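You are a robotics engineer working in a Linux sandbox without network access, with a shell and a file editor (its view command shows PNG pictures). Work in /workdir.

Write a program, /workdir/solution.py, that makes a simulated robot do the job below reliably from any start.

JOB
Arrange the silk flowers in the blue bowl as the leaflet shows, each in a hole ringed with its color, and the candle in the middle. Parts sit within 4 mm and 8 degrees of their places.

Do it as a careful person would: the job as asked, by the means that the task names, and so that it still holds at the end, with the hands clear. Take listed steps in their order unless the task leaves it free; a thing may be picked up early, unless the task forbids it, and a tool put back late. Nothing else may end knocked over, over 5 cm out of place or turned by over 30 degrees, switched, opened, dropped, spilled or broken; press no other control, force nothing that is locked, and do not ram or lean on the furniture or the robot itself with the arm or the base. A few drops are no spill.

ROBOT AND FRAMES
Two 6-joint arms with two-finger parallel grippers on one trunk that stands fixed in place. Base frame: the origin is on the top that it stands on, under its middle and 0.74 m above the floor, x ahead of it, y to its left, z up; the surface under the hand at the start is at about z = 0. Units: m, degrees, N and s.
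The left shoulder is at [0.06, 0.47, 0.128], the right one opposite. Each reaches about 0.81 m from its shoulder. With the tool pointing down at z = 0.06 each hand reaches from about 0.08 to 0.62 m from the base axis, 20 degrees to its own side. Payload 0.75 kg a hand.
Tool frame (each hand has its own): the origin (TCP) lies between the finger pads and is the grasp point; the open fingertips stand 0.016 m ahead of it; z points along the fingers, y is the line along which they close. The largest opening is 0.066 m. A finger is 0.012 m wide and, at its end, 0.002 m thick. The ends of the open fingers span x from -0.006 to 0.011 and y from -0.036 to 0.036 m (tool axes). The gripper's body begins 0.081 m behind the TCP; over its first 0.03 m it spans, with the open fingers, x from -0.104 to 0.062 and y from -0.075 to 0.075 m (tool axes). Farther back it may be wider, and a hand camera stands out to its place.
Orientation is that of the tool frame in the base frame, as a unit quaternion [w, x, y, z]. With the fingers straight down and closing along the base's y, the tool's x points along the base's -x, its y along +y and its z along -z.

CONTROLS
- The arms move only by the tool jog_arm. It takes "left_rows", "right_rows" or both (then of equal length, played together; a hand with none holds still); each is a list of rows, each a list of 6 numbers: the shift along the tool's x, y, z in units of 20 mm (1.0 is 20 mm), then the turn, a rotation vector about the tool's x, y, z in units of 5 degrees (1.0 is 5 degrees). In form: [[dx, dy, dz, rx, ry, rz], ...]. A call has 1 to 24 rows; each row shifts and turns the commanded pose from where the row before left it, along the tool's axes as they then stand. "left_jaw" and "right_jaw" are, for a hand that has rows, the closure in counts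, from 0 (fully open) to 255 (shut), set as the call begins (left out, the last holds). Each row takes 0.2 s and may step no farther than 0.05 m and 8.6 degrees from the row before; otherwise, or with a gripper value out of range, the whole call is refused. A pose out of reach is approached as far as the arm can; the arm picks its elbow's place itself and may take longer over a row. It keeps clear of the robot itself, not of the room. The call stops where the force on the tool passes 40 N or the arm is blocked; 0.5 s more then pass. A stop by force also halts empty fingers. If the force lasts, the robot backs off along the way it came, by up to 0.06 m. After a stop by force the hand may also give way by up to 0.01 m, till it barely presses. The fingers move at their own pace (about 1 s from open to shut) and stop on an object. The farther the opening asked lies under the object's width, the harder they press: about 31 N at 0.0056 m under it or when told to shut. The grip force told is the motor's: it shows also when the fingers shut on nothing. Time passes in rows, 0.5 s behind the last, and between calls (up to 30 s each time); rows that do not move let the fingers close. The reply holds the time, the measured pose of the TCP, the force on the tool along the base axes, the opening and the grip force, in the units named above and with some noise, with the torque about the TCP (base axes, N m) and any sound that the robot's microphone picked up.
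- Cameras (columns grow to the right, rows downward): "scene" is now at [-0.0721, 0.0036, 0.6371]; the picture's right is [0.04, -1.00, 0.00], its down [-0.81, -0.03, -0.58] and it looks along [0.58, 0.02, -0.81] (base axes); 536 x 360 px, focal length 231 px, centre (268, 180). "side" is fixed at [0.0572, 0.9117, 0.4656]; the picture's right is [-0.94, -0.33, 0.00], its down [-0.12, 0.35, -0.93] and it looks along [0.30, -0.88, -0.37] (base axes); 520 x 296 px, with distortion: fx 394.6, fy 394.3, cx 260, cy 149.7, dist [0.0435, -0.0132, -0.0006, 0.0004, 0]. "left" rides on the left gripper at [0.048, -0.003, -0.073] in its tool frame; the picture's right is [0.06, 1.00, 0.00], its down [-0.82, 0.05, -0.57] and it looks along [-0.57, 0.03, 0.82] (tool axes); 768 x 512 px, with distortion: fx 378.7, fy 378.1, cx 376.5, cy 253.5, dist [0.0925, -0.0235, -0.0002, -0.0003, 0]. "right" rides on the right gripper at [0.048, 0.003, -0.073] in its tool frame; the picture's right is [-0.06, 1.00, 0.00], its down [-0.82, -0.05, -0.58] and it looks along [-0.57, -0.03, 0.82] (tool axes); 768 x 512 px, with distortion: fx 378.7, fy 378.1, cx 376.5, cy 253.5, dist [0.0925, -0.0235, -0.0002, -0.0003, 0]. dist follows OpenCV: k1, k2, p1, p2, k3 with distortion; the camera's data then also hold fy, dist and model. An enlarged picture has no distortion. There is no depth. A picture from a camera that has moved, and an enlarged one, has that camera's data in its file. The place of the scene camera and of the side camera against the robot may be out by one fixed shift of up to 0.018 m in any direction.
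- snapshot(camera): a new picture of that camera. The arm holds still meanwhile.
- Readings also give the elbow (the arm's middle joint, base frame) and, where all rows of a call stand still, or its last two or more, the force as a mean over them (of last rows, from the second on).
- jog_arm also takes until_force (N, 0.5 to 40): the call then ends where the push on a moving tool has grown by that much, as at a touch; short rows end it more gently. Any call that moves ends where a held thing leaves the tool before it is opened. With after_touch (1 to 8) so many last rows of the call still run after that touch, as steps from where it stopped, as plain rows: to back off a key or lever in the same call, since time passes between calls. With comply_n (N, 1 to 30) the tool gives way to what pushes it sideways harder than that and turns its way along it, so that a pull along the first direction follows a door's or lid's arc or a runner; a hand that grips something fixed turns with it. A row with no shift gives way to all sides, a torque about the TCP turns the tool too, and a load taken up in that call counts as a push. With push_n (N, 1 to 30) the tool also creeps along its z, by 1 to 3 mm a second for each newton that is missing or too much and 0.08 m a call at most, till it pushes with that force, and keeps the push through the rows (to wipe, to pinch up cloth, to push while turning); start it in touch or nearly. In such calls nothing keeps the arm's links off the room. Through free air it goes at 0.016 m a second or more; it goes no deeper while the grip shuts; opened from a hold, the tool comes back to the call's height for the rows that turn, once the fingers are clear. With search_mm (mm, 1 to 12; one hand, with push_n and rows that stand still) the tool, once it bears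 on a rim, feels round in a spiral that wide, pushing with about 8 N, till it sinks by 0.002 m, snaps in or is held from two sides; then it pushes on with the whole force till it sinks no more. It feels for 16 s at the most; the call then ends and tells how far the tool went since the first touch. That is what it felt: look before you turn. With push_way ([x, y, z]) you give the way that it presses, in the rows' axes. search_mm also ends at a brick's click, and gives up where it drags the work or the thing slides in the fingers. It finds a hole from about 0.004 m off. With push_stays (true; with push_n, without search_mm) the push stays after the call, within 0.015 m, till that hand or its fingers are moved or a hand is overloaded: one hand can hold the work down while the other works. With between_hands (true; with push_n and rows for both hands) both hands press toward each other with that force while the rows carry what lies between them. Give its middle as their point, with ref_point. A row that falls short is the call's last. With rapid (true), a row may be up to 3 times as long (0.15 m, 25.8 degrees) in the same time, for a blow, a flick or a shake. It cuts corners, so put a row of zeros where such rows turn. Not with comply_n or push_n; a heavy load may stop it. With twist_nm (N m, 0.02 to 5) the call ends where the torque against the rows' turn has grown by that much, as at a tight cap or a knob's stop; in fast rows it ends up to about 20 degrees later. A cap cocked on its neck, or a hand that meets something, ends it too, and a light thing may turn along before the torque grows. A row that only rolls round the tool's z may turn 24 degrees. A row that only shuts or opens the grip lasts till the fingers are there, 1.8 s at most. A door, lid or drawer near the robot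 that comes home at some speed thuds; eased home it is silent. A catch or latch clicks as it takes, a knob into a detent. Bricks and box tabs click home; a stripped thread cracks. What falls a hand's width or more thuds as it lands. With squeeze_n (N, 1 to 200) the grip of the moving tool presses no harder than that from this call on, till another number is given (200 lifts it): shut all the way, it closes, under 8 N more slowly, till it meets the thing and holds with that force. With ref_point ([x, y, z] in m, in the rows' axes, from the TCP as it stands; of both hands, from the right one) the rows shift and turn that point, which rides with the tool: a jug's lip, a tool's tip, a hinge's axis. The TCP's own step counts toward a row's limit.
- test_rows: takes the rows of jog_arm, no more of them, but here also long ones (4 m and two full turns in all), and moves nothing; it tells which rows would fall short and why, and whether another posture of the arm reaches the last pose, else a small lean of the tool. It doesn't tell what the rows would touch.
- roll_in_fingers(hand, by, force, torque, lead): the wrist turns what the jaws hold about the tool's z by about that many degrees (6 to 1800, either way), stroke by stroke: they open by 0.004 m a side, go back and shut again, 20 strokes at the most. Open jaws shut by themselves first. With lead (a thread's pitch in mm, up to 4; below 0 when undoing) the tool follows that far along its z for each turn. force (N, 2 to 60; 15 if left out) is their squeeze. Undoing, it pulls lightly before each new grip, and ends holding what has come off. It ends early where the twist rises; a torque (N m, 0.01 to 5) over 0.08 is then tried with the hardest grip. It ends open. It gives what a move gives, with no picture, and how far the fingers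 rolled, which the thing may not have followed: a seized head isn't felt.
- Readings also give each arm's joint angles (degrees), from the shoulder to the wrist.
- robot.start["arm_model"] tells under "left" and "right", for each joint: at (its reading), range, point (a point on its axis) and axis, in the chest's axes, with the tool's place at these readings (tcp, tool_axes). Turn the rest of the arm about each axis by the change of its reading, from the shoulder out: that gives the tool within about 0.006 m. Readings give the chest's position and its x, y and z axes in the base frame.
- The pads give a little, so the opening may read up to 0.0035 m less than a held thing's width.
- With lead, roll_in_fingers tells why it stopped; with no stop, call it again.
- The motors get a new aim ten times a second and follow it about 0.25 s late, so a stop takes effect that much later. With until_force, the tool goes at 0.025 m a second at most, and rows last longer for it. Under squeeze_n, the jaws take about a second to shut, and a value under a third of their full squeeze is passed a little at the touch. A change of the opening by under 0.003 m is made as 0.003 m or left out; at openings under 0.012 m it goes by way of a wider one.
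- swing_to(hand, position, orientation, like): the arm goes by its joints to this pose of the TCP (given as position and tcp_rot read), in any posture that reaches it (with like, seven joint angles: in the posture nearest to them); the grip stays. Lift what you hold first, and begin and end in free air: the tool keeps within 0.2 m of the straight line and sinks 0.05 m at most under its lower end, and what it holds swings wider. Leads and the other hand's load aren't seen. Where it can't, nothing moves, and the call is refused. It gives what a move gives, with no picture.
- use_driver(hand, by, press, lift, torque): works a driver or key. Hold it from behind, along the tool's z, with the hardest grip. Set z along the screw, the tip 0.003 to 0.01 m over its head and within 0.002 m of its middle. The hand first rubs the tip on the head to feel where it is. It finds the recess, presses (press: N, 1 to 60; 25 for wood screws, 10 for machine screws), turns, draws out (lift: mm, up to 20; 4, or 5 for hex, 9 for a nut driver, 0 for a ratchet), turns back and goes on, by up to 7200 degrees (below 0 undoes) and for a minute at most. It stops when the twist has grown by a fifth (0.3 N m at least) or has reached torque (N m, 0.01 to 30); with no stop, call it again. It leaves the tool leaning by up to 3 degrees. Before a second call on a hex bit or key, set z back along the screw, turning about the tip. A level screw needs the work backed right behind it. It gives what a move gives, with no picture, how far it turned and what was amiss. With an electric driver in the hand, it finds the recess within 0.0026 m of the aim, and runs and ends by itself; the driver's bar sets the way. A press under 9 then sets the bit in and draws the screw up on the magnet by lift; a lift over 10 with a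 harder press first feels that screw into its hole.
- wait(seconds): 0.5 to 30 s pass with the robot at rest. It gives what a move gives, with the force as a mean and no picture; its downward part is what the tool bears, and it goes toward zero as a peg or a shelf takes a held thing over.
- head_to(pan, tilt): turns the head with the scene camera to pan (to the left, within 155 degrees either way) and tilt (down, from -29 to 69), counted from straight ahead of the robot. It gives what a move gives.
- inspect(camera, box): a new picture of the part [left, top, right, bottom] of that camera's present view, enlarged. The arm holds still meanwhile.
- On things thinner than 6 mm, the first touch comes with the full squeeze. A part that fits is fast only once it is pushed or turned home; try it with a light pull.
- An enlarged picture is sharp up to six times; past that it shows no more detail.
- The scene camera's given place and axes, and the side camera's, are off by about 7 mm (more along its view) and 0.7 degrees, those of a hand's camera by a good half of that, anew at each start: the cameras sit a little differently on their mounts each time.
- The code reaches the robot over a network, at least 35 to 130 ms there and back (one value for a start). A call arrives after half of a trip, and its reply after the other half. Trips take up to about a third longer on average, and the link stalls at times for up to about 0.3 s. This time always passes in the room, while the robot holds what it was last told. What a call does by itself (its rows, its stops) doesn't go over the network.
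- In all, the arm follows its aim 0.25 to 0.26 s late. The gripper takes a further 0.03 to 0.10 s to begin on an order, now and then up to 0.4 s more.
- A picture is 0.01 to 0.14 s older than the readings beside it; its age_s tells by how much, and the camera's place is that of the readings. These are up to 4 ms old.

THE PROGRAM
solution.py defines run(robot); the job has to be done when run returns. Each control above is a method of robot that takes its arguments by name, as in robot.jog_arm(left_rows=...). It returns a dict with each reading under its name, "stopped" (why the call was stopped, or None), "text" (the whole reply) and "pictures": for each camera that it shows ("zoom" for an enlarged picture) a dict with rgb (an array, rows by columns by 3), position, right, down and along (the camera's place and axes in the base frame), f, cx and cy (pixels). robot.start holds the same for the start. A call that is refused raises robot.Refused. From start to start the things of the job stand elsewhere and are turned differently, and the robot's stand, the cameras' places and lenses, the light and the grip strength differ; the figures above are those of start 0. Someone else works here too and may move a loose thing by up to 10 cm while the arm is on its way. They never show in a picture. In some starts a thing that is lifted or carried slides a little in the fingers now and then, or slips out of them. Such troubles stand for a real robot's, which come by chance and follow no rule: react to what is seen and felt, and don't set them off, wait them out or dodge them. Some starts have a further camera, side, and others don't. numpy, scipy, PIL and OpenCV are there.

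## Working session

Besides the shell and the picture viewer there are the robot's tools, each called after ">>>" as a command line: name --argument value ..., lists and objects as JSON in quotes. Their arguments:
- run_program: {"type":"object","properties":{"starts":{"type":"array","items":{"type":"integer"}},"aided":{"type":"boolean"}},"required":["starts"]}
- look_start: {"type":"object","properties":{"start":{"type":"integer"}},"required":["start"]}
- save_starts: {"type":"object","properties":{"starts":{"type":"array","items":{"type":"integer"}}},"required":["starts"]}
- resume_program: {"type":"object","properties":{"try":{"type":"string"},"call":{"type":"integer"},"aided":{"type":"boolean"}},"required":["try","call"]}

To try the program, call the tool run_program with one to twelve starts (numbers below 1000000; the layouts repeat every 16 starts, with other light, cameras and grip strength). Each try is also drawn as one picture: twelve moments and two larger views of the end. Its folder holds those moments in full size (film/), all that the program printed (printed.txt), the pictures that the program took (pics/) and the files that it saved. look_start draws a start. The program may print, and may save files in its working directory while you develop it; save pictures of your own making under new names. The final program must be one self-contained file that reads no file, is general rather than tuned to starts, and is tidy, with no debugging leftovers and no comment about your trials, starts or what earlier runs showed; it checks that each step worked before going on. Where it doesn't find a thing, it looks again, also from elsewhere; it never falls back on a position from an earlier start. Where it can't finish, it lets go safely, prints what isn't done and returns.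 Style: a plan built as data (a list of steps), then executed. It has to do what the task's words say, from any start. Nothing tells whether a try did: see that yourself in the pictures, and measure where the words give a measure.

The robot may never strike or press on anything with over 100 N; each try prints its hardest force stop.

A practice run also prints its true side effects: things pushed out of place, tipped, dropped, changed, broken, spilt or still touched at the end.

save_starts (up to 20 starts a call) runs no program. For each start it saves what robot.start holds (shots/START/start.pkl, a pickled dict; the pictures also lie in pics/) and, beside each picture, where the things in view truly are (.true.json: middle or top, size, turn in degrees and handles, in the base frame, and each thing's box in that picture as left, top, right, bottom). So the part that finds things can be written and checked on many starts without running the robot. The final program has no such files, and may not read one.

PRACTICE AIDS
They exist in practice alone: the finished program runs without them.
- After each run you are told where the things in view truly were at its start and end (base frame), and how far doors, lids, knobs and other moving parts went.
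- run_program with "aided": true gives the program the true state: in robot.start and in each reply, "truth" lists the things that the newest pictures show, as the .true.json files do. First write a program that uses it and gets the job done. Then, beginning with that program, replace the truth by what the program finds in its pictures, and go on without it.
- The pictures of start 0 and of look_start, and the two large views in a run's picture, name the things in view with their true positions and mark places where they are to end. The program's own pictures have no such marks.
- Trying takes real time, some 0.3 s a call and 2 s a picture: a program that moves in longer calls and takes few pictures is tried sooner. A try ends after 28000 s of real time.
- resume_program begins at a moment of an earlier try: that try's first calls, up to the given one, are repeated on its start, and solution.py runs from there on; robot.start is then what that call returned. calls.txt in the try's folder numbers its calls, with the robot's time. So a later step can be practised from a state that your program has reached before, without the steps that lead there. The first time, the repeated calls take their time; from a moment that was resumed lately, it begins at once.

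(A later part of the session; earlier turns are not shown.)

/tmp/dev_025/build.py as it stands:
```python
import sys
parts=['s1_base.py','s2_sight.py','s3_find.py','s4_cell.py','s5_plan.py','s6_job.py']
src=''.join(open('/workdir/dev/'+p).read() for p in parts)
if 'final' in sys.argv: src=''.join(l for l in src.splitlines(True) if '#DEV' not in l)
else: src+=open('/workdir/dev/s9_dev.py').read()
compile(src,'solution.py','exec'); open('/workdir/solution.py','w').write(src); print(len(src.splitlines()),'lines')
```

```bash
cd /workdir/dev; sed -n 900,1330p ../solution.py
```

```text
        for stand, guess, error in zip(stands, guesses, errors[len(cameras):]):
            stand.frog = guess @ nudge(error)
        for camera, error, pairs in zip(cameras, errors, seen):
            camera.correct(error)
            for frame, (stand, sighting) in zip(camera.locate(np.reshape([s.view.given for _, s in pairs], (-1, 4, 4))), pairs):
                sighting.view.frame = frame
                misses.append(sighting.misses(stand.frog))
        return np.concatenate(misses)

    assume(least_squares(lambda x: np.r_[x, assume(x) / RING_NOISE], np.zeros(len(spread))).x)
    miss, stand, worst = max(((s.miss(stand.frog), stand, s) for stand in stands for s in stand.sightings), key=lambda m: m[0])
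    if miss > 5 * RING_NOISE:
        stand.sightings.remove(worst)
        calibrate(cameras, stands)


# ---------------------------------------------------------------- finding things in the pictures

def contrast(view, colour, inside, outside, either=False):
    """Evidence for edges of a coloured thing, and the most that it could be in this view.

    Each edge has some points that should show the colour and some that should not (or either of which should not).
    """
    values, seen = view.colour(colour, np.stack(np.broadcast_arrays(*inside, *outside)))
    clear = 1 - (np.min if either else np.max)(values[len(inside):], 0)
    return np.sum(seen.all(0) * (values[:len(inside)].mean(0) - 0.35) * clear, -1), 0.65 * seen.all(0).sum(-1)


def climb(score, spread, rounds=12, count=140):
    """The small change, of about that spread, with the best score (cross-entropy search)."""
    best, scatter = np.zeros(len(spread)), np.diag(spread)
    for _ in range(rounds):
        trials = best + RNG.normal(size=(count, len(spread))) @ scatter.T
        trials[0] = best
        elite = trials[np.argsort(score(trials))[-count // 8:]]
        scatter = np.linalg.cholesky(0.7 * (elite - best).T @ (elite - best) / len(elite) + 0.2 * scatter @ scatter.T)
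        best = elite.mean(0)
    return best


@dataclass
class Outline:
    """Edge of a thing that stands on the table: points on it, and the ways out of the thing from there."""
    colour: str
    edge: np.ndarray
    outward: np.ndarray
    solid_below: bool = True

    def evidence(self, views, frames, margin):
        inside, outside = (apply(frames, self.edge + self.outward * m) for m in (-margin, margin))
        outside = [outside, outside * (1, 1, 0)] if self.solid_below else [outside]
        return np.sum([contrast(view, self.colour, [inside], outside, either=True) for view in views], 0)

    def refine(self, views, frame):
        """The frame that fits best near the given one, and how well it fits (0 to 1)."""
        def frames(x):
            return frame @ pose(rot_z(x[..., 2]), x * (1, 1, 0))

        def score(x):
            return sum(self.evidence(views, frames(x), m)[0] for m in (0.003, 0.007)) - 0.1 * norm(x / spread) ** 2

        spread = np.array([0.006, 0.006, 0.05])
        frame = frames(climb(score, spread, 8))
        found, most = self.evidence(views, frame, 0.007)
        return frame, found / max(most, 0.4 * len(self.edge))

    def search(self, view, turns, taken=()):
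        """The best fit on the whole table, away from the solids that are taken."""
        x, y = grid(*[np.arange(low, high, 0.008) for low, high in zip(TABLE_LOW, TABLE_HIGH)])
        places = np.stack([x, y, 0 * x], -1)
        middles = places + UP * self.edge[:, 2].min()
        places = places[(view.colour(self.colour, middles + 0.005 * UP)[0] > 0.3) & (gaps(middles, taken) > 0.025)]
        if not len(places):
            return pose(), 0.0
        frames = pose(rot_z(np.radians(turns))[:, None], places).reshape(-1, 4, 4)
        scores = np.concatenate([self.evidence([view], part, 0.011)[0] for part in np.array_split(frames, len(turns))])
        return self.refine([view], frames[scores.argmax()])


def round_outline(colour, radius, height, solid_below):
    outward = direction(np.arange(24) * np.pi / 12)
    return Outline(colour, outward * radius + UP * height, outward, solid_below)


def holder_outline(length):
    sides = [((x * length, y * HOLDER_WIDTH / 2), (0, y)) for x in np.linspace(-0.45, 0.45, round(length / 0.02)) for y in (-1, 1)]
    ends = [((x * length / 2, y), (x, 0)) for y in np.linspace(-0.018, 0.018, 5) for x in (-1, 1)]
    return Outline("pine", *[np.c_[part, np.full(len(part), z)] for part, z in zip(zip(*sides + ends), (HOLDER_HEIGHT, 0))])


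def leaflet_outline():
    lower = [((0, y * LEAFLET_WIDTH, 0), (0, 0, -1)) for y in np.linspace(-0.47, 0.47, 20)]
    sides = [((0, y * LEAFLET_WIDTH / 2, z), (0, y, 0)) for z in np.linspace(0.01, 0.08, 5) for y in (-1, 1)]
    return Outline("paper", *[np.array(part) @ rot_y(LEAFLET_LEAN).T for part in zip(*lower + sides)], False)


BOWL_OUTLINE = round_outline("blue", 0.063, BOWL_HEIGHT, False)
COLLAR_OUTLINE = round_outline("green", 0.078, BOWL_HEIGHT, False)
FROG_OUTLINE = round_outline("green", FROG_RADIUS, FROG_HEIGHT, True)
HOLDER_OUTLINES = {length: holder_outline(length) for length in HOLDER_LENGTHS}
LEAFLET_OUTLINE = leaflet_outline()
RECESS_RADIUS = 0.0563    # where the dark wall of the bowl's recess meets its light chamfer


def light_steps(views, light, dark):
    """Evidence that the first points are lighter than the second, summed over the views."""
    total = 0
    for view in views:
        values, seen = view.colour("light", np.stack([light, dark]))
        total = total + seen.all(0) * np.clip((values[0] - values[1]) / 0.3, -0.5, 1)
    return total


def holder_holes(holder):
    """Where the holes are, in the holder's frame."""
    xs = np.arange(HOLDER_PITCH / 2 - holder.half[0], holder.half[0], HOLDER_PITCH)
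    return np.outer(xs, (1, 0, 0)) + UP * HOLDER_HEIGHT / 2


def refine_holder(views, holder):
    """The holder as its light top and the dark holes in it fit the views best."""
    outline, holes = HOLDER_OUTLINES[2 * holder.half[0]], holder_holes(holder)
    inward = np.tile(-circle(0, 1), (len(holes), 1))
    edge = np.vstack([outline.edge - UP * HOLDER_HEIGHT / 2, np.repeat(holes, 8, 0) - 0.004 * inward])
    outward, spread = np.vstack([outline.outward, inward]), np.array([0.005, 0.005, 0.002, 0.03])

    def frames(x):
        return levelled(holder.frame, HOLDER_HEIGHT / 2) @ pose(rot_z(x[..., 3]), x[..., :3])

    def score(x):
        steps = [light_steps(views, *[apply(frames(x), edge + outward * m) for m in (-margin, margin)]) for margin in (0.0015, 0.004)]
        return np.sum(steps, (0, -1)) - 0.5 * norm(x / spread) ** 2

    rough = np.stack(grid(*[np.linspace(-0.012, 0.012, 9)] * 2, [0], np.linspace(-0.06, 0.06, 5)), -1)
    best = rough[score(rough).argmax()]
    return Box(frames(best + climb(lambda x: score(best + x), spread / 2, 8)), 2 * holder.half)


def find_holders(view, taken, known):
    """The holders that show clearly, then the known ones that still show in part, then any others that show faintly."""
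    holders, faint = [], []
    while True:
        fits = [(*outline.search(view, np.arange(0, 180, 7.5), taken + holders + faint), length)
                for length, outline in HOLDER_OUTLINES.items()]
        frame, fit, length = max(fits, key=lambda f: f[1] * f[2] ** 0.3)
        if fit < 0.55:
            break
        (holders if fit > 0.65 else faint).append(Box(frame @ shift(z=HOLDER_HEIGHT / 2), (length, HOLDER_WIDTH, HOLDER_HEIGHT)))
    known = [old for old in known if HOLDER_OUTLINES[2 * old.half[0]].refine([view], levelled(old.frame, 0))[1] > 0.3]
    for holder in known + faint:
        if gaps(holder.middle, holders) > 0.02:
            holders.append(holder)
    return holders


def fit_recess(views, bowl):
    """Middle of the edge of the bowl's recess, and how clearly the edge shows (0 to 1)."""
    outward, middle = direction(np.arange(60) * np.pi / 30), np.r_[bowl, BOWL_HEIGHT]

    def score(x, margin):
        points = (middle + x)[..., None, None, :] + outward[:, None] * (RECESS_RADIUS + np.array([[-margin], [margin]]))
        lights = np.array([view.colour("light", points)[0] for view in views])
        return np.clip((lights[..., 1] - lights[..., 0]) / 0.3, -0.5, 1).mean((0, -1))

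    rough = np.stack(grid(*[np.arange(-0.014, 0.015, 0.002)] * 2, (-0.006, -0.003, 0, 0.003, 0.006)), -1)
    middle = middle + rough[score(rough, 0.0017).argmax()]
    middle = middle + climb(lambda x: score(x, 0.0007) + score(x, 0.0014), (0.001, 0.001, 0.002))
    return middle, score(np.zeros(3), 0.0014)


def stick_evidence(views, kind, tips, axes):
    """Evidence for parts of that kind at those places: [stem, lower end, head] by [found, most]."""
    stations = np.linspace(0.005, kind.bare, 20)[:, None]
    radius = np.interp(stations, (0, kind.length), (kind.stem_radius, min(kind.stem_radius, kind.head_radius)))
    margin = np.tile([[0.0014], [0.003]], (10, 1))
    ring_x, ring_y = direction(np.arange(16) * np.pi / 8).T[:2, :, None]
    tips, axes, total = tips[..., None, :], axes[..., None, :], 0
    for view in views:
        sight = unit(tips + axes * kind.head / 2 - view.eye)
        across = unit(np.cross(axes, sight))
        along = np.cross(sight, across)
        sine = np.sum(axes * along, -1, keepdims=True)
        cosine = np.sqrt(np.maximum(1 - sine ** 2, 0))
        stem = [[tips + axes * stations + across * side * (radius + m) for side in (-1, 1)] for m in (-margin, margin)]
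        end = tips + across * np.linspace(-0.4, 0.4, 6)[:, None] * kind.stem_radius - along * 0.8 * kind.stem_radius * cosine
        if kind is CANDLE:
            head = [[tips + axes * (kind.length + m) + across * ring_x[:6] * 0.001] for m in (-0.008, 0.004)]
        else:
            rim = across * ring_x * kind.head_radius + along * ring_y * np.hypot(kind.head_half * sine, kind.head_radius * cosine)
            head = [[tips + axes * kind.head + rim * scale] for scale in (0.7, 1.3)]
        total = total + np.array([contrast(view, kind.stem_colour, *stem),
                                  contrast(view, kind.stem_colour, [end + along * margin[:6]], [end - along * margin[:6]]),
                                  contrast(view, kind.head_colour, *head)])
    return total


def resting_score(kind, tips, axes):
    """Favours a part that lies on the table over one that is propped up, and bars one that goes through it."""
    low_end, high_end = tips[..., 2] - kind.stem_radius, tips[..., 2] + axes[..., 2] * kind.head - kind.head_radius
    sunk = np.maximum(-0.006 - np.minimum(low_end, high_end), 0)
    return sum(2.5 / (1 + (end / 0.006) ** 2) for end in (low_end, high_end)) - 2000 * sunk


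def grounded(stick):
    """The part with the ends that seem to hover just over the table brought most of the way down."""
    kind, ends = stick.kind, np.array([stick.tip, stick.head])
    over = ends[:, 2] - kind.stem_radius - (0, kind.head * np.sin(np.radians(kind.lying_slope)) - 0.001)
    if over[1] > 0.013:
        return stick
    ends[:, 2] -= 0.75 * over * (over > 0) * (over < 0.013)
    axis = unit(ends[1] - ends[0])
    return replace(stick, tip=ends[1] - axis * kind.head, axis=axis)


def refine_stick(views, stick, prior=resting_score, spread=0.004):
    """The part as it fits the views best, near where it is thought to be."""
    kind, frame = stick.kind, stick.frame()

    def place(x):
        tips = stick.tip + x[..., :3] @ frame[:3, :3].T
        return tips, unit(stick.head + x[..., [3, 4, 2]] @ frame[:3, :3].T - tips)

    def score(x):
        return stick_evidence(views, kind, *place(x))[:, 0].sum(0) + prior(kind, *place(x))

    best = climb(score, np.full(5, spread))
    found, most = stick_evidence(views, kind, *place(best)).T
    return Stick(kind, *place(best), score(best), found / np.maximum(most, (8, 2, 4)))


def fit_held(views, held, at, pad):
    """The part that was gripped at that length by the pad. It may since have swung and slid in the fingers."""
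    def in_fingers(_, tips, axes):
        offset = tips + axes * at - pad
        slide = np.sum(offset * axes, -1)
        return -norm((offset - axes * slide[..., None]) / (0.006, 0.0015, 0.006)) ** 2 - np.log1p((slide / 0.005) ** 2)

    def likeliest(tips, axes):
        best = np.argmax(stick_evidence(views, held.kind, tips, axes)[:, 0].sum(0) + in_fingers(None, tips, axes))
        return Stick(held.kind, tips[best], axes[best])

    swing, tilt, x, z = grid(np.radians(np.arange(-60, 61, 1.5)), np.radians(np.arange(-9, 10, 1.5)), *[(-0.005, 0, 0.005)] * 2)
    axes = unit((rot_y(swing) @ (held.axis + np.outer(tilt, (0, 1, 0)))[..., None])[..., 0])
    swung = likeliest(pad + np.stack([x, 0 * x, z], -1) - axes * at, axes)
    tips = swung.at(np.arange(-0.03, 0.03, 0.001))
    return refine_stick(views, likeliest(tips, swung.axis + 0 * tips), in_fingers, 0.003)


def head_shows(view, stick):
    """Whether the part's head shows where it should; None if this view can't tell."""
    kind = stick.kind
    points = stick.at(np.linspace(0.07, 0.17, 8)) if kind is CANDLE else corners(stick.head, 0.35 * kind.head_radius)
    values, seen = view.colour(kind.head_colour, points + unit(view.eye - points) * 0.032)
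    if seen.mean() < 0.7:
        return None
    if values[seen].mean() > (0.4 if kind is CANDLE else 0.3):
        return True
    into_dark_cup = kind is TULIP and angle_between(view.eye - stick.head, stick.axis) < 40
    return None if into_dark_cup else False


def views_of(views, points, share=0.3):
    return [view for view in views if view.colour("green", np.asarray(points))[1].mean() >= share]


def head_spots(views, kind, solids, low, high):
    """Points at which the views agree on a spot of the head's colour, the clearest first."""
    levels = np.r_[kind.head_radius, np.arange(0.034, 0.06 if kind is CANDLE else 0.17, 0.012)]
    points = np.stack(np.meshgrid(*[np.arange(a, b, 0.007) for a, b in zip(low, high)], levels, indexing="ij"), -1)
    votes = 0.1 * (levels == levels[0]) - 2 * points[..., 2]
    for view in views:
        values, seen = view.colour(kind.head_colour, points, 0.4 * kind.head_radius)
        votes += seen * (values - 0.15)
    peaks = (votes == maximum_filter(votes, 5)) & (votes > 0.2)
    spots = points[peaks][np.argsort(-votes[peaks])]
    return spots[gaps(spots, solids) > 0.003]


def sticks_through(views, kind, spot):
    """The likeliest one or two places of a part whose head (of the candle: any piece) is at the spot."""
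    bearing, rise, at = grid(np.radians(np.arange(0, 360, 4)), np.radians(np.r_[kind.lying_slope, np.arange(-86, 91, 8)]),
                             np.linspace(0.01, 0.18, 12) if kind is CANDLE else [kind.head])
    axes = direction(bearing, rise)
    tips = spot - axes * at[:, None]
    keep = (tips[:, 2] > -0.008) & (tips[:, 2] + axes[:, 2] * kind.head > -0.004)
    tips, axes = tips[keep], axes[keep]
    points = tips[:, None] + axes[:, None] * np.linspace(0.004, kind.length if kind is CANDLE else kind.head - 0.03, 10)[:, None]
    scores = 0.3 * resting_score(kind, tips, axes).clip(0)
    for view in views:
        values, seen = view.colour(kind.stem_colour, points, 0.003)
        scores += np.sum(seen * (np.minimum(values, 0.4) - 0.12), -1)
    first = scores.argmax()
    second = np.where(angle_between(axes, axes[first]) > 25, scores, -np.inf).argmax()
    return [Stick(kind, tips[n], axes[n]) for n in (first, second) if n == first or scores[n] > 0.6 * scores[first]]


def standing_guess(views, kind, holders):
    """The likeliest place of a part that stands in one of the holders."""
    tips = np.vstack([apply(h.frame, np.stack(grid(np.arange(-h.half[0], h.half[0], 0.003), (-0.006, 0, 0.006), (0,)), -1))
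                      for h in holders]) * (1, 1, 0) + 0.007 * UP
    return Stick(kind, tips[stick_evidence(views, kind, tips, UP + 0 * tips)[:, 0].sum(0).argmax()], UP)


def standing_score(kind, tips, axes):
    """Favours a part that stands upright in a holder."""
    return 5 - 0.05 * angle_between(axes, UP) ** 2 - ((tips[..., 2] - 0.007) / 0.003) ** 2


def supported(stick, solids):
    """Whether the part touches something, and has something not far under its heavy end."""
    balls = stick.balls()
    free = np.minimum(balls[:, 2], gaps(balls[:, :3], solids)) - balls[:, 3]
    return free.min() < 0.012 and free[-5:].min() < 0.025


def convincing(stick, standing):
    """Whether the part fits the pictures well enough. A head that shows clearly makes up for a hidden stem."""
    stem, _, head = stick.fit
    if stick.kind is CANDLE:
        return head > 0.2 and stem > (0.2 if standing else 0.6)
    if standing:
        return head > 0.85 and stick.score > 12
    return (head > 0.2 and stem > 0.28 and stick.score > 22) or (head > 0.8 and stick.score > 30)


def distinct(sticks):
    """The parts, the surest first, without those that only repeat a surer one."""
    kept = []
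    for stick in sorted(sticks, key=lambda s: -s.score):
        if all(norm(stick.head - other.head) > 0.025 and norm(stick.tip - other.tip) > 0.008 for other in kept):
            kept.append(stick)
    return kept


def find_sticks(views, kind, table, count, hints, low=TABLE_LOW, high=TABLE_HIGH):
    """Up to so many loose parts of that kind between the corners low and high, the surest first."""
    solids, found = table.built_solids() + ROBOT_SOLIDS, []

    def consider(guess, standing=False):
        near = views_of(views, guess.at(np.linspace(0, kind.length, 10)), 0.1)
        if not near:
            return
        stick = refine_stick(near, guess, standing_score if standing else resting_score)
        if (convincing(stick, standing) and (standing or supported(stick, solids))
                and all(norm(stick.head - other.head) > 0.028 for other in table.placed())):
            found.append(stick)

    if not count:
        return []
    if table.holders:
        consider(standing_guess(views, kind, table.holders), standing=True)
    for hint in hints:
        if hint.kind is kind:
            consider(hint, standing=angle_between(hint.axis, UP) < 15)
    if not (found and kind is CANDLE):
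        guessed = len(found)
        for rank, spot in enumerate(head_spots(views, kind, solids, low, high)[:20]):
            if rank >= count + 5 and len(distinct(found)) >= count:
                break
            if all(norm(spot - other.head) > 0.02 for other in found[guessed:]):
                for guess in sticks_through(views, kind, spot):
                    consider(guess)
    return distinct(found)[:count]


# ---------------------------------------------------------------- moving about and looking

HEAD_AIMS = ((0, 58), (14, 54), (-14, 54))    # pan and tilt: the usual aim of the head, then two others
ABOVE_FINGERS = np.radians(17)                # a hand camera looks at things this far above its picture's middle
LOOSE_SPREAD = np.array([0.02, 0.02, 0.02, 0.2, 0.2, 0.5])    # how well a frog is known that may be tilted
TILTS = [np.eye(3)] + [rot_z(turn) @ rot_y(tilt) @ rot_z(-turn) for tilt, turn in zip(*grid((0.17, 0.35), np.arange(8) * np.pi / 4))]


class Cell:
    """The robot at its table. One arm works at a time while the other is parked."""

    def __init__(self, robot):
        self.robot, self.table = robot, Table()
        self.arms = [Arm(robot, "left"), Arm(robot, "right")]
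        self.cameras = {arm: Camera(robot, arm.name, arm) for arm in self.arms}
        self.head = Camera(robot, "scene")
        self.overview = None
        self.stands = []

    def other(self, arm):
        return self.arms[arm is self.arms[0]]

    def nearest_arm(self):
        return min(self.arms, key=lambda arm: norm(arm.shoulder - self.table.frog[:3, 3]))

    def surroundings(self, arm):
        return ROBOT_SOLIDS + KEEP_OUT + self.other(arm).solids(PARKED, FULL_OPENING)

    def obstacles(self, arm):
        return self.table.solids() + self.surroundings(arm)

    def robot_blockers(self, camera):
        return ROBOT_SOLIDS + [solid for arm in self.arms for solid in (
            finger_solids(arm.tool, arm.opening) if arm is camera.arm else arm.solids(arm.q, arm.opening))]

    def follow_path(self, arm, goal):
        if arm.astray:
            arm.take_bearings()
        for margin in (0.035, 0.02, 0.01):
            path = find_path(arm, arm.q, goal, arm.hand(), self.obstacles(arm), margin)
            if path:
                return arm.move(path, FAST if margin > 0.03 else BRISK, rests=1)
        raise Setback(f"the {arm.name} arm has no free way")

    def park(self, *arms):
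        for arm in arms:
            if effort(arm.q, PARKED) > 0.15:
                self.follow_path(arm, PARKED)
                arm.lag = np.zeros(6)

    def travel(self, arm, goal):
        self.park(self.other(arm))
        self.follow_path(arm, goal)

    def viewpoints(self, arm, aims, points, distances, rises, count=4000):
        """Postures in which the arm's camera faces one of the aims; the camera's places; which points it sees."""
        camera = self.cameras[arm]
        back = direction(RNG.uniform(0, 2 * np.pi, count), np.radians(RNG.uniform(*rises, count)))
        eyes = RNG.choice(aims, count) + back * RNG.uniform(*distances, (count, 1))
        frames = frame_along(eyes, -back, (1, 0, 0)) @ pose(rot_z(RNG.uniform(0, 2 * np.pi, count)) @ rot_x(-ABOVE_FINGERS))
        q = arm.backward(frames @ inverse(camera.mount))
        keep = np.flatnonzero(joint_room(q) > 4)[:300]
        keep = keep[arm.clearance(q[keep], arm.hand(), self.obstacles(arm)) > 0.045]
        q, eyes, local = q[keep], eyes[keep, None], apply(inverse(frames[keep]), points)
        seen = np.all(np.abs(local[..., :2]) < local[..., 2:] * camera.half_field, -1)
        seen &= ranges(np.zeros(3), unit(local), finger_solids(inverse(camera.mount), arm.opening)) == FAR
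```

```bash
cd /workdir/dev; sed -n 1330,1600p ../solution.py
```

```text
        seen &= ranges(np.zeros(3), unit(local), finger_solids(inverse(camera.mount), arm.opening)) == FAR
        seen &= ranges(eyes, unit(points - eyes), self.table.built_solids() + ROBOT_SOLIDS) > norm(local) - 0.012
        return q, eyes, seen

    def hand_view(self, arm, q=None):
        if q is not None:
            self.travel(arm, q)
        camera = self.cameras[arm]
        return camera.snapshot(self.robot_blockers(camera) + self.table.built_solids())

    def head_view(self, points, blockers=None):
        self.overview.frame = self.head.locate(self.overview.given)
        blockers = self.table.built_solids() if blockers is None else blockers
        return self.head.enlarge(self.overview, np.asarray(points), self.robot_blockers(self.head) + blockers)

    def two_views(self, arm, points, distances, rises):
        """Two views of the points from well apart, by the arm's camera."""
        middle = np.mean(points, 0)
        for further in (0.0, 0.1, 0.2):
            q, eyes, seen = self.viewpoints(arm, [middle], points, np.add(distances, (0, further)), rises)
            if len(q) > 15:
                break
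        if len(q) < 2:
            raise Setback(f"the {arm.name} arm has no place to look from")
        apart = angle_between(eyes - middle, eyes[:, 0] - middle)
        worth = 4 * seen.mean(-1) - 4 * norm(eyes[:, 0] - middle)
        worth = worth[:, None] + worth + 2 * ramp(apart, 0, 45) - 0.3 * (effort(q, arm.q)[:, None] + effort(q[:, None], q))
        return [self.hand_view(arm, q[n]) for n in np.unravel_index(worth.argmax(), worth.shape)]

    # ------------------------------------------------------------ the bowl, the leaflet, the holders and the frog

    def look_over(self):
        """Finds the bowl and the frog, then the leaflet and the holders."""
        self.park(*self.arms)
        table = self.table
        for pan, tilt in HEAD_AIMS:
            self.robot.head_to(pan=pan, tilt=tilt)
            self.overview = self.head.snapshot(self.robot_blockers(self.head))
            if self.find_bowl_and_frog():
                break
        else:
            raise Setback("the bowl and the frog are not both to be seen")
        taken = ROBOT_SOLIDS + table.bowl_solids() + frog_solids(table.frog)
        leaflet, fit = LEAFLET_OUTLINE.search(self.overview, np.arange(-40, 41, 4), taken)
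        table.leaflet = leaflet if fit > 0.5 else table.leaflet
        table.holders = find_holders(self.overview, taken + table.leaflet_solids(), table.holders)

    def find_empty_bowl(self):
        bowl, fit = BOWL_OUTLINE.search(self.overview, [0], ROBOT_SOLIDS)
        if fit > 0.5:
            self.table.bowl = bowl[:2, 3]
        return fit > 0.5

    def find_bowl_and_frog(self):
        table = self.table
        empty = not table.filled and self.find_empty_bowl()
        if self.stands and table.frog is not None and self.track_frog():
            return True
        frog = self.find_frog(FROG_OUTLINE, FROG_HEIGHT, [upright(table.bowl, 0, 0.1, 0.05)]) if empty else None
        if frog is None and self.stands:
            frog = self.find_frog(COLLAR_OUTLINE, SEATED_HEIGHT, [])
            if frog is not None and replace(table, frog=frog, bowl=frog[:2, 3]).frog_seated:
                table.bowl = frog[:2, 3]
        if frog is not None:
            table.frog = frog
        return frog is not None

    def frog_view(self, guess, reach):
        return self.head_view(corners(guess[:3, 3], (0.05 + reach, 0.05 + reach, 0.01)))

    def find_frog(self, outline, height, taken):
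        """The frog's frame, if its rings show near that height over one of the places where the outline fits best."""
        table = self.table
        turned = np.eye(3) if table.frog is None else levelled(table.frog, 0)[:3, :3]
        may_be_tilted = self.stands and not table.filled
        tilts, spread = (TILTS, LOOSE_SPREAD) if may_be_tilted else (TILTS[:1], FLAT_SPREAD)
        best, most = None, max(2, 4 - len(table.filled))
        for _ in range(3):
            place = outline.search(self.overview, [0], ROBOT_SOLIDS + taken)[0][:3, 3] + UP * height
            view = self.frog_view(pose(position=place), 0.03)
            for tilt in tilts:
                frog = pose(tilt @ turned, place)
                for reach, turn in ((0.03, 60), (0.004, 4)):
                    sighting = sight_rings(view, frog, reach, turn)
                    frog, agreeing = fit_frog([sighting], frog, spread)
                if not self.stands:    # the camera itself may still be some centimetres out
                    agreeing = fit_frog([sighting], frog, LOOSE_SPREAD)[1]
                if agreeing > most:
                    best, most = frog, agreeing
                if most >= max(3, 7 - len(table.filled)):
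                    return best
            taken = taken + [upright(place, 0, 0.1, 0.01)]
        return best

    def track_frog(self):
        """Follows a turn or a small shift of the frog, with the bowl if it sits in it. Tells whether it is still about there."""
        table = self.table
        view = self.frog_view(table.frog, 0.03)

        def heads_show(frog):
            shown = [head_shows(view, seated(hole, frog)) for hole in table.filled]
            return shown.count(True) >= max(3, 3 * shown.count(False))

        for turn in (6, 50):
            frog, agreeing = fit_frog([sight_rings(view, table.frog, 0.01, turn)], table.frog)
            if agreeing >= 5 or agreeing >= 3 and heads_show(frog):
                if norm(apply(frog, RING_PLACES) - apply(table.frog, RING_PLACES)).max() > 0.0008:
                    table.bowl = frog[:2, 3] if table.frog_seated else table.bowl
                    table.frog = frog
                return True
        return heads_show(table.frog)

    def calibrate_on_frog(self, looks):
        """Looks at the frog from postures that differ much, and calibrates arms and cameras on all such looks."""
        self.park(*self.arms)
        table = self.table
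        stand = Stand(SEATED_HEIGHT if table.frog_seated else FROG_HEIGHT, table.frog, [])

        def add(sighting):
            if len(sighting.rings) >= 4:
                stand.sightings.append(sighting)
                calibrate([*self.cameras.values(), self.head], self.stands + [stand])
                table.frog = stand.frog
                table.bowl = stand.frog[:2, 3] if stand.height == SEATED_HEIGHT else table.bowl

        add(sight_rings(self.frog_view(table.frog, 0.02), table.frog, 0.02, 10))
        for arm in self.arms:
            q, eyes, seen = self.viewpoints(arm, [table.frog[:3, 3]], apply(table.frog, RING_PLACES * 1.2), (0.17, 0.42), (40, 88), 8000)
            q, chosen = q[seen.mean(-1) >= 0.85 * seen.mean(-1).max(initial=0.5)], [arm.q]
            while len(chosen) <= min(looks, len(q)):
                chosen.append(q[np.min([norm(q - c) for c in chosen[1:]] or [-effort(q, arm.q)], 0).argmax()])
            chosen = chosen[1:]
            while chosen:
                nearest = chosen.pop(int(np.argmin(effort(np.array(chosen), arm.q))))
                add(search_rings(self.hand_view(arm, nearest), table.frog))
        self.park(*self.arms)
        if len(stand.sightings) <= looks or not self.track_frog() or norm((table.frog - stand.frog)[:3, 3]) > 0.002:
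            raise Setback("the frog did not stay in sight at one place")
        self.stands.append(stand)

    # ------------------------------------------------------------ the flowers and the candle

    def sweep(self, points, looks, distances, rises):
        """So many views by each hand's camera, chosen to show all the points."""
        views, times = [], np.zeros(len(points))
        for arm in self.arms:
            own = (points[:, 1] - points[:, 1].mean()) * arm.sign < 0
            for _ in range(looks):
                q, eyes, seen = self.viewpoints(arm, points[own], points, distances, rises)
                if len(q):
                    worth = np.sum(seen * 0.25 ** times * (0.3 + own) * np.minimum(0.42 / norm(points - eyes), 1) ** 3, -1)
                    best = np.argmax(worth / (1 + 0.1 * effort(q, arm.q)))
                    views.append(self.hand_view(arm, q[best]))
                    times += seen[best] * (norm(points - eyes[best]) < 0.6)
        return views

    def survey(self, looks, rises=(60, 90)):
        """Finds all loose parts anew, with the head's camera and so many looks of each hand."""
        self.park(*self.arms)
        table = self.table
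        xs, ys = (np.linspace(low, high, count) for low, high, count in zip(TABLE_LOW, TABLE_HIGH, (3, 4)))
        views = [self.head_view(np.stack(grid(xs[i:i + 2], ys[j:j + 2], (0, 0.06)), -1)) for i in range(2) for j in range(3)]
        points = np.stack(grid(np.arange(0.05, 0.72, 0.045), np.arange(-0.6, 0.64, 0.045), [0.02]), -1)
        views += self.sweep(points[gaps(points, table.fixed_solids() + ROBOT_SOLIDS) > 0.01], looks, (0.32, 0.45), rises)
        table.holders = [refine_holder(views, holder) for holder in table.holders]
        table.loose = [stick for kind in KINDS for stick in find_sticks(views, kind, table, len(table.empty(kind)), table.loose)]

    def look_under_bowl(self):
        """Adds the loose parts that the bowl hides from above."""
        table, loose = self.table, []
        foot = np.r_[table.bowl, 0.02] + direction(np.arange(24) * np.pi / 12) * np.tile([[0.075], [0.1]], (12, 1))
        views = self.sweep(foot, 4, (0.22, 0.34), (25, 70))
        for kind in KINDS:
            count, known = len(table.empty(kind)), [stick for stick in table.loose if stick.kind is kind]
            found = find_sticks(views, kind, table, count, [], table.bowl - 0.15, table.bowl + 0.15)
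            loose += distinct(known + [stick for stick in found if norm(stick.head[:2] - table.bowl) < 0.15])[:count]
        table.loose = loose

    def review_holes(self):
        """Brings the list of filled holes up to date."""
        table = self.table
        heads = np.array([seated(hole, table.frog).head for hole in HOLES])
        views = [self.head_view(corners(heads.mean(0), 0.09))] + self.two_views(self.nearest_arm(), heads, (0.26, 0.36), (25, 55))
        for hole in table.tried:
            verdicts = [head_shows(view, seated(hole, table.frog)) for view in views]
            if hole not in table.filled and verdicts.count(True) >= 2 and False not in verdicts:
                table.filled.append(hole)
            elif hole in table.filled and verdicts.count(False) >= 2:
                table.filled.remove(hole)

    def look_closely(self, arm, stick):
        """The part as the arm's camera finds it from near by, where it was last seen or beside that."""
        kind, table = stick.kind, self.table
        views = self.two_views(arm, stick.at(np.linspace(0, kind.length, 8)) + 0.012 * UP, (0.18, 0.26), (40, 90))
        table.holders = [refine_holder(views, h) if gaps(stick.head, [h]) < 0.06 else h for h in table.holders]
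        found = find_sticks(views, kind, table, 3, [stick], stick.head[:2] - 0.13, stick.head[:2] + 0.13)
        table.loose.remove(stick)
        if not found:
            raise Setback(f"the {kind.name} is not where it was seen")
        stick = grounded(min(found, key=lambda s: norm(s.head - stick.head)))
        table.loose = [s for s in table.loose if s.kind is not kind or norm(s.head - stick.head) > 0.025] + [stick]
        return stick

    def missing(self, stick, *looks):
        """Whether some of these looks show that the part is not at its place, and none that it is."""
        verdicts = []
        for look in looks:
            verdicts += [head_shows(view, stick) for view in look()]
            if any(verdicts):
                return False
        return False in verdicts

    def quick_looks(self, arm, stick):
        """Looks at the part for which nothing has to move."""
        return lambda: [self.hand_view(arm)], lambda: [self.head_view(corners(stick.head, 0.05))]

    def showing_postures(self, arm, held, then):
        """Two postures in which the head's camera sees the held part's stem against the bare table, from two sides."""
        count, eye, frog = 6000, self.overview.eye, self.table.frog[:3, 3]
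        tips = frog + direction(RNG.uniform(0, 2 * np.pi, count)) * RNG.uniform(0.06, 0.26, (count, 1))
        tips[:, 2] = RNG.uniform(0.09, 0.2, count)
        axes = direction(RNG.uniform(0, 2 * np.pi, count), np.radians(RNG.uniform(40, 90, count)))
        tools = frame_along(tips, axes, (1, 0, 0)) @ pose(rot_z(RNG.uniform(0, 2 * np.pi, count))) @ inverse(held.frame())
        stems = apply(tools, held.at(np.linspace(-0.005, held.kind.bare, 5)))
        behind = eye + (stems - eye) * (eye[2] - np.array([0.01, 0.04, 0.07]))[:, None, None, None] / (eye - stems)[..., 2:]
        clutter = np.mean(gaps(behind, self.table.solids()).min(0) < 0.02, -1) + np.any(behind[0, ..., :2] > TABLE_HIGH, (1, 2))
        q = arm.backward(tools)
        keep = np.flatnonzero(joint_room(q) > 4)
        keep = keep[np.argsort(clutter[keep])[:400]]
        middles, radii = arm.balls(q[keep], hand_balls(arm.opening))
        in_the_way = (segment_distance(middles[:, None], eye, stems[keep][:, :4, None]) < radii + 0.008).any((1, 2))
        clutter[keep] += 0.5 * (segment_distance(middles, eye, frog) < radii + 0.03).any(-1)
        keep = keep[~in_the_way & (arm.clearance(q[keep], arm.hand(), self.obstacles(arm)) > 0.04)]
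        if len(keep) < 2:
            raise Setback(f"the {held.kind.name} can't be shown to the camera")
        q, sight = q[keep], unit(tips[keep] - eye)
        across = (np.cross(axes[keep], sight)[:, None] @ tools[keep, :3, :3])[:, 0]
        worth = -4 * clutter[keep] - 3 * norm(tips[keep] - frog)
        worth = (worth[:, None] + worth + 4 * norm(np.cross(across[:, None], across))
                 - 0.3 * (effort(q, arm.q)[:, None] + effort(q[:, None], q) + 2 * effort(q, then)))
        return [q[n] for n in np.unravel_index(worth.argmax(), worth.shape)]

    def measure_held(self, arm, hold, held, then):
        """The held part in the tool's frame, as the head's camera finds it."""
        kind = held.kind
        for _ in range(3):
            views = []
            for q in self.showing_postures(arm, held, then):
                self.travel(arm, q)
                view = self.head_view(corners(apply(arm.tool, [held.at(kind.length / 2)])[0], 0.4 * kind.length))
                views.append(view.seen_from(arm.tool))
            found = fit_held(views, held, hold.at, hold.point)
            if arm.opening < EMPTY:
                break
            if found.fit[1] > 0.2 and all(stick_evidence([view], kind, found.tip, found.axis)[0, 0] > 3 for view in views):
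                return found
        raise Setback(f"the {kind.name} is not to be seen in the hand")


# ---------------------------------------------------------------- choosing how to take and to put a part

ROLLS = pose(rot_z(np.radians(np.arange(0, 360, 10))))
BACK_OFF = np.array([0.0, 0.025, 0.05])    # along the tool, from a part that the open fingers are round
OVER_MOUTH = 0.035                         # a part starts on its way into a hole this far over it
GOOD_ENOUGH = 5.0                          # least score of a pick and a put together, of 8 at best


@dataclass(frozen=True)
class Hold:
    """A way to hold a part."""
    kind: Kind
```

```bash
cd /workdir/dev; sed -n 1600,1830p ../solution.py
```

```text
    kind: Kind
    at: float        # where along the part
    lean: float      # angle between the tool and the part's axis; above zero the stem points to the camera's side
    ahead: float     # how much nearer to the fingertips than usual
    radius: float
    width: float     # opening that should be read
    cost: float

    @property
    def point(self):
        return PAD + self.ahead * UP

    def held(self):
        """The part in the tool's frame."""
        axis = rot_y(np.radians(self.lean)) @ -UP
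        return Stick(self.kind, self.point - axis * self.at, axis)


def head_holds(kind):
    """Holds with which a part can be put into its hole."""
    return [Hold(kind, kind.head, lean, ahead, kind.head_radius, kind.grip_width,
                 abs(abs(lean) - 45) / 100 + 0.2 * (lean < 0) + 80 * ahead)
            for ahead in (0.0, max(0.005, 0.016 - kind.head_radius)) for lean in (45, 60, 75, 90, 30, 20, -30, -45, -60, -75, -90)]


def other_holds(kind):
    """Holds that only serve to move a part."""
    by_stem = [Hold(kind, at, lean, 0.007, kind.stem_radius + 0.003, 1.85 * kind.stem_radius,
                    1 + abs(abs(lean) - 90) / 100 + 5 * (kind.bare - at))
               for at in np.arange(kind.bare - 0.012, 0.012, -0.018) for lean in (90, -90, 65, -65, 115, -115)]
    return [Hold(kind, kind.head, -120, 0.002, kind.head_radius, kind.grip_width, 0.7)] + by_stem


def tools_at(frames, held):
    """Tool poses that bring the held part into those frames, with the hand on the side of their x axis."""
    return frames @ inverse(frame_along(held.tip, held.axis, -UP))


def shifted(tools, shifts):
    return pose(position=shifts) @ tools[..., None, :, :]


def backed(tools, distances):
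    return tools[..., None, :, :] @ shift(z=-np.asarray(distances))


def rate(arm, strokes, radius, hard, soft=()):
    """How roomy each stroke is for a hand that is just open round that radius. Soft solids may be brushed."""
    q = arm.backward(strokes)
    room, scores = stroke_room(q), np.full(len(q), -np.inf)
    keep = np.flatnonzero((room > 2) & (strokes[:, 0, 2, 2] < 0.1))
    if len(keep):
        hand = hand_balls(2 * radius + 0.003)
        hard_gap, soft_gap = (arm.clearance(q[keep], hand, solids, 4).min(-1) for solids in (hard, soft))
        score = 1.5 * ramp(hard_gap, 0, 0.015) + 1.5 * ramp(soft_gap, -0.01, 0.012) + ramp(room[keep], 0, 14)
        scores[keep] = np.where((hard_gap > 0.0015) & (soft_gap > -0.008), score, -np.inf)
    return scores


def best_opening(tool, radius, solids):
    """The opening that leaves the fingers as much room inside as outside."""
    def room(opening):
        balls = hand_balls(opening)
        return min(opening / 2 - radius, np.min(gaps(apply(tool, balls[:, :3]), solids) - balls[:, 3]))

    return min(FULL_OPENING, max(2 * radius + np.arange(0.004, 0.021, 0.002), key=room))


def way_out(stick, solids):
    """Shifts that take the part up, after a slide from under whatever is over it."""
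    slides = [np.zeros(3)]
    if stick.axis[2] < 0.8:
        slides += [direction(bearing) * far + 0.002 * UP for bearing, far in zip(*grid(np.arange(16) * np.pi / 8, (0.025, 0.05, 0.09)))]
    balls = stick.balls(30) + (0, 0, 0, 0.002)

    def trouble(slide):
        shifts = np.vstack([np.linspace(0, slide, 13)[1:], slide + np.outer(np.arange(1, 17) * 0.004, UP)])
        overlap = np.maximum(balls[:, 3] - gaps(balls[:, :3] + shifts[:, None], solids), 0)
        return np.sum(overlap.max(-1) * norm(np.diff(shifts, axis=0, prepend=0))) + 0.0015 * norm(slide)

    slide = min(slides, key=trouble)
    return np.array([slide, slide + 0.04 * UP, slide + 0.08 * UP])


@dataclass
class Stroke:
    """The best of several strokes: its score and the tool's pose at the part."""
    score: float
    tool: np.ndarray


def best_stroke(scores, tools):
    return Stroke(scores.max(), tools[scores.argmax()])


@dataclass
class Errand:
    """Which arm takes which part, and how. Without a hole, the part is only moved to where it can be taken better."""
    stick: Stick
    arm: Arm
    hold: Hold
    tool: np.ndarray
    hole: Hole = None


class Planner(Cell):
    def hard_solids(self, arm):
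        return self.table.built_solids() + self.surroundings(arm)

    def plan_pick(self, arm, hold, stick, out):
        tools = tools_at(stick.frame() @ ROLLS, hold.held())
        strokes = np.concatenate([backed(tools, BACK_OFF[::-1]), shifted(tools, out)], 1)
        sunk = max(0, stick.kind.head_radius + 0.001 - stick.head[2])    # it can't be: the table is that much lower there
        scores = rate(arm, shift(z=sunk) @ strokes, hold.radius, self.hard_solids(arm), self.table.loose_solids(without=stick))
        return best_stroke(scores - np.abs(tools[:, 2, 1]), tools)

    def plan_put(self, arm, held, radius, hole, table=None):
        """The tool's pose is the one with the part's lower end at the hole's mouth."""
        table = table or self.table
        mouth = table.frog @ hole.frame()
        tools, axis = tools_at(mouth @ ROLLS, held), mouth[:3, 2]
        going_in = shifted(tools, np.outer([OVER_MOUTH, 0, -hole.depth - 0.003], axis))
        strokes = np.concatenate([going_in, backed(going_in[:, -1], BACK_OFF[1:])], 1)
        return best_stroke(rate(arm, strokes, radius, table.solids() + self.surroundings(arm)), tools)

    def plan_errand(self, sticks, whim, like=None):
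        """The best next errand for those parts; they are shared out among the holes so that few need be moved first."""
        kind, table = sticks[0].kind, self.table
        outs = [way_out(stick, table.built_solids() + table.loose_solids(without=stick)) for stick in sticks]

        def plan_picks(holds):
            ways = [(arm, hold) for arm in self.arms for hold in holds]
            picks = [[self.plan_pick(arm, hold, stick, out) for arm, hold in ways] for stick, out in zip(sticks, outs)]
            scores = np.array([[pick.score - 10 * norm(out[0]) for pick in row] for row, out in zip(picks, outs)])
            scores += [0.5 * (arm is (like and like.arm)) - hold.cost for arm, hold in ways] + RNG.normal(0, whim, scores.shape)
            return ways, picks, scores

        ways, picks, taking = plan_picks(head_holds(kind))
        holes = table.empty(kind)
        putting = np.array([[self.plan_put(arm, hold.held(), hold.radius, hole).score + 0.5 * (hole is (like and like.hole))
                             for arm, hold in ways] for hole in holes])
        both = taking[:, None] + putting
        best = both.max(-1)
        s, h = max(zip(*linear_sum_assignment(np.maximum(best, 0), maximize=True)), key=lambda pair: best[pair])
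        if best[s, h] > GOOD_ENOUGH:
            w = both[s, h].argmax()
            return Errand(sticks[s], *ways[w], picks[s][w].tool, holes[h])
        ways, picks, taking = plan_picks(head_holds(kind) + other_holds(kind))
        s, w = np.unravel_index(taking.argmax(), taking.shape)
        if np.isinf(taking[s, w]):
            raise Setback(f"no hand can get at a {kind.name}")
        return Errand(sticks[s], *ways[w], picks[s][w].tool)

    def plan_lay_down(self, arm, held, radius):
        """Tool pose that lays the held part on a free place, best on one from which it can go straight into a hole.

        Where the fingers would meet the table first, the part's head is let go from a little higher.
        """
        kind, count = held.kind, 1500
        axes = direction(RNG.uniform(0, 2 * np.pi, count), np.radians(kind.lying_slope))
        tips = RNG.uniform((0.08, -0.42, 0), (0.5, 0.45, 0), (count, 3)) - axes * (1, 1, 0) * kind.head
        tips[:, 2] = kind.stem_radius + 0.002
        points = tips[:, None] + axes[:, None] * np.linspace(0, kind.length, 8)[:, None]
        free = gaps(points, self.obstacles(arm)).min(-1) - kind.head_radius
        on_table = np.all((points[..., :2] > TABLE_LOW + 0.06) & (points[..., :2] < TABLE_HIGH - 0.06), (1, 2))
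        keep = np.flatnonzero((free > 0.015) & on_table)[:400]
        frames = frame_along(tips[keep], axes[keep])

        def rate_there(arm, tools, radius):
            strokes = np.concatenate([shifted(tools, [0.08 * UP]), backed(tools, BACK_OFF)], 1)
            return rate(arm, strokes, radius, self.obstacles(arm))

        def put_score(way):
            arm, hold = way
            return max(self.plan_put(arm, hold.held(), hold.radius, hole).score for hole in self.table.empty(kind)) - hold.cost

        ways = sorted(((put_score(way), *way) for way in product(self.arms, head_holds(kind))), key=lambda way: -way[0])
        onward = np.max([rate_there(a, tools_at(frames, hold.held()), hold.radius) + score for score, a, hold in ways[:24]], 0)
        for raised in np.radians([0, 2, 5, 10, 18, 30]):
            tools = tools_at(frames @ pose(rot_y(raised)), held)
            scores = rate_there(arm, tools, radius) + np.maximum(onward, 0) + ramp(free[keep], 0, 0.05)
            if np.isfinite(scores).sum() > 3:
                return best_stroke(scores, tools).tool
        raise Setback(f"there is no place to lay the {kind.name} down")

    def plan_frog_aside(self, arm, held):
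        """Tool pose that stands the held frog on a free place near by."""
        places = RNG.uniform((0.1, -0.4, FROG_HEIGHT), (0.5, 0.45, FROG_HEIGHT), (600, 3))
        free = gaps(places, self.obstacles(arm), 0.2) - FROG_RADIUS
        tools = pose(rot_z(RNG.uniform(0, 2 * np.pi, len(places))), places) @ inverse(held)
        strokes = np.concatenate([shifted(tools, [0.08 * UP]), backed(tools, BACK_OFF)], 1)
        scores = rate(arm, strokes, CUP_RADIUS, self.obstacles(arm)) + 8 * ramp(free, 0, 0.03) - 4 * norm(places - arm.tool[:3, 3])
        if not np.isfinite(scores).any():
            raise Setback("there is no place to stand the frog on")
        return best_stroke(scores, tools).tool

    def access(self, turn):
        """How well the arms would get at all holes of the frog if it sat in the bowl with that turn."""
        scores = []
        for hole in RINGED_HOLES:
            earlier = [other for other in RINGED_HOLES if KINDS.index(other.kind) < KINDS.index(hole.kind)]
            table = replace(self.table, frog=pose(rot_z(turn), np.r_[self.table.bowl, SEATED_HEIGHT]), loose=[], filled=earlier)
            scores.append([max(0, *(self.plan_put(arm, hold.held(), hold.radius, hole, table).score for hold in head_holds(hole.kind)[:3]))
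                           for arm in self.arms])
        return 2 * np.max(scores, 1).min() + np.mean(scores)

    def plan_frog(self):
        """The arm that carries the frog, its tool's pose in the frog's frame and the frog's turn in the bowl."""
        turns = np.radians(np.arange(0, 360, 15))
        access = np.tile([self.access(turn) for turn in turns[:8]], 3)
        leans = np.radians([0, 15, -15, 30, -30])
        grasps = (shift(z=0.017) @ ROLLS[:, None] @ pose(rot_y(np.pi + leans)) @ pose(position=-PAD)).reshape(-1, 4, 4)
        seats = pose(rot_z(turns), np.r_[self.table.bowl, SEATED_HEIGHT])
        without_frog, options = replace(self.table, frog=None), []
        for arm in self.arms:
            def rate_at(frog):
                strokes = np.concatenate([shifted(frog @ grasps, [0.09 * UP]), backed(frog @ grasps, BACK_OFF)], 1)
                hard = without_frog.fixed_solids() + self.surroundings(arm)
                return rate(arm, strokes, CUP_RADIUS + 0.004, hard, without_frog.loose_solids())

            scores = rate_at(self.table.frog) + [rate_at(seat) for seat in seats] + access[:, None] - 2 * np.tile(np.abs(leans), len(ROLLS))
            t, g = np.unravel_index(scores.argmax(), scores.shape)
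            options.append((scores[t, g], arm, grasps[g], turns[t]))
        score, *choice = max(options, key=lambda option: option[0])
        if np.isinf(score):
            raise Setback("no arm can carry the frog to the bowl")
        return choice


# ---------------------------------------------------------------- the steps of the job
```

```bash
cd /workdir/dev; sed -i 's/\btrials\b/candidates/g' s3_find.py; python build.py final; python lint.py; diff /tmp/final_054.py ../solution.py; cp ../solution.py /tmp/final_055.py; md5sum ../solution.py; tail -42 ../solution.py
```

```text
2181 lines
undefined {}
unused ['run', '_']
odd attrs set()
long []
932,934c932,934
<         trials = best + RNG.normal(size=(count, len(spread))) @ scatter.T
<         trials[0] = best
<         elite = trials[np.argsort(score(trials))[-count // 8:]]
---
>         candidates = best + RNG.normal(size=(count, len(spread))) @ scatter.T
>         candidates[0] = best
>         elite = candidates[np.argsort(score(candidates))[-count // 8:]]
52f09bd0e2fdc5b14855edca3f0d613e  ../solution.py
                raise Setback(f"the {kind.name} can't be brought to where it can go into a hole")

    def finish(self):
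        """Checks all parts, sets again any that has come out, and takes the hands away."""
        for kind in KINDS:
            self.set_parts(kind, sum(hole.kind is kind for hole in HOLES))
        self.clear_hands()
        if not self.track_frog():
            raise Setback("the bowl has been moved")
        self.review_holes()
        self.clear_hands()
        if len(self.table.filled) < len(HOLES):
            raise Setback("a part has come out of its hole")


@dataclass(frozen=True)
class Step:
    name: str
    action: callable
    arguments: tuple = ()


PLAN = [
    Step("look over the table", Job.get_ready),
    Step("calibrate on the frog", Job.calibrate_first),
    Step("put the frog into the bowl", Job.seat_frog),
    Step("calibrate on the frog in the bowl and find the flowers", Job.calibrate_again),
    *[Step(f"set {kind.name} {number}", Job.set_parts, (kind, number)) for kind in (MUM, ROSE, TULIP) for number in (1, 2, 3)],
    Step("set the candle", Job.set_parts, (CANDLE, 1)),
    Step("check the centerpiece and take the hands away", Job.finish),
]


def run(robot):
    job = Job(robot)
    for number, step in enumerate(PLAN):
        if not job.carry_out(step):
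            with suppress(Setback, robot.Refused):
                job.clear_hands()
            print("Not done:", "; ".join(step.name for step in PLAN[number:]))
            return
    print("The centerpiece is done.")
```

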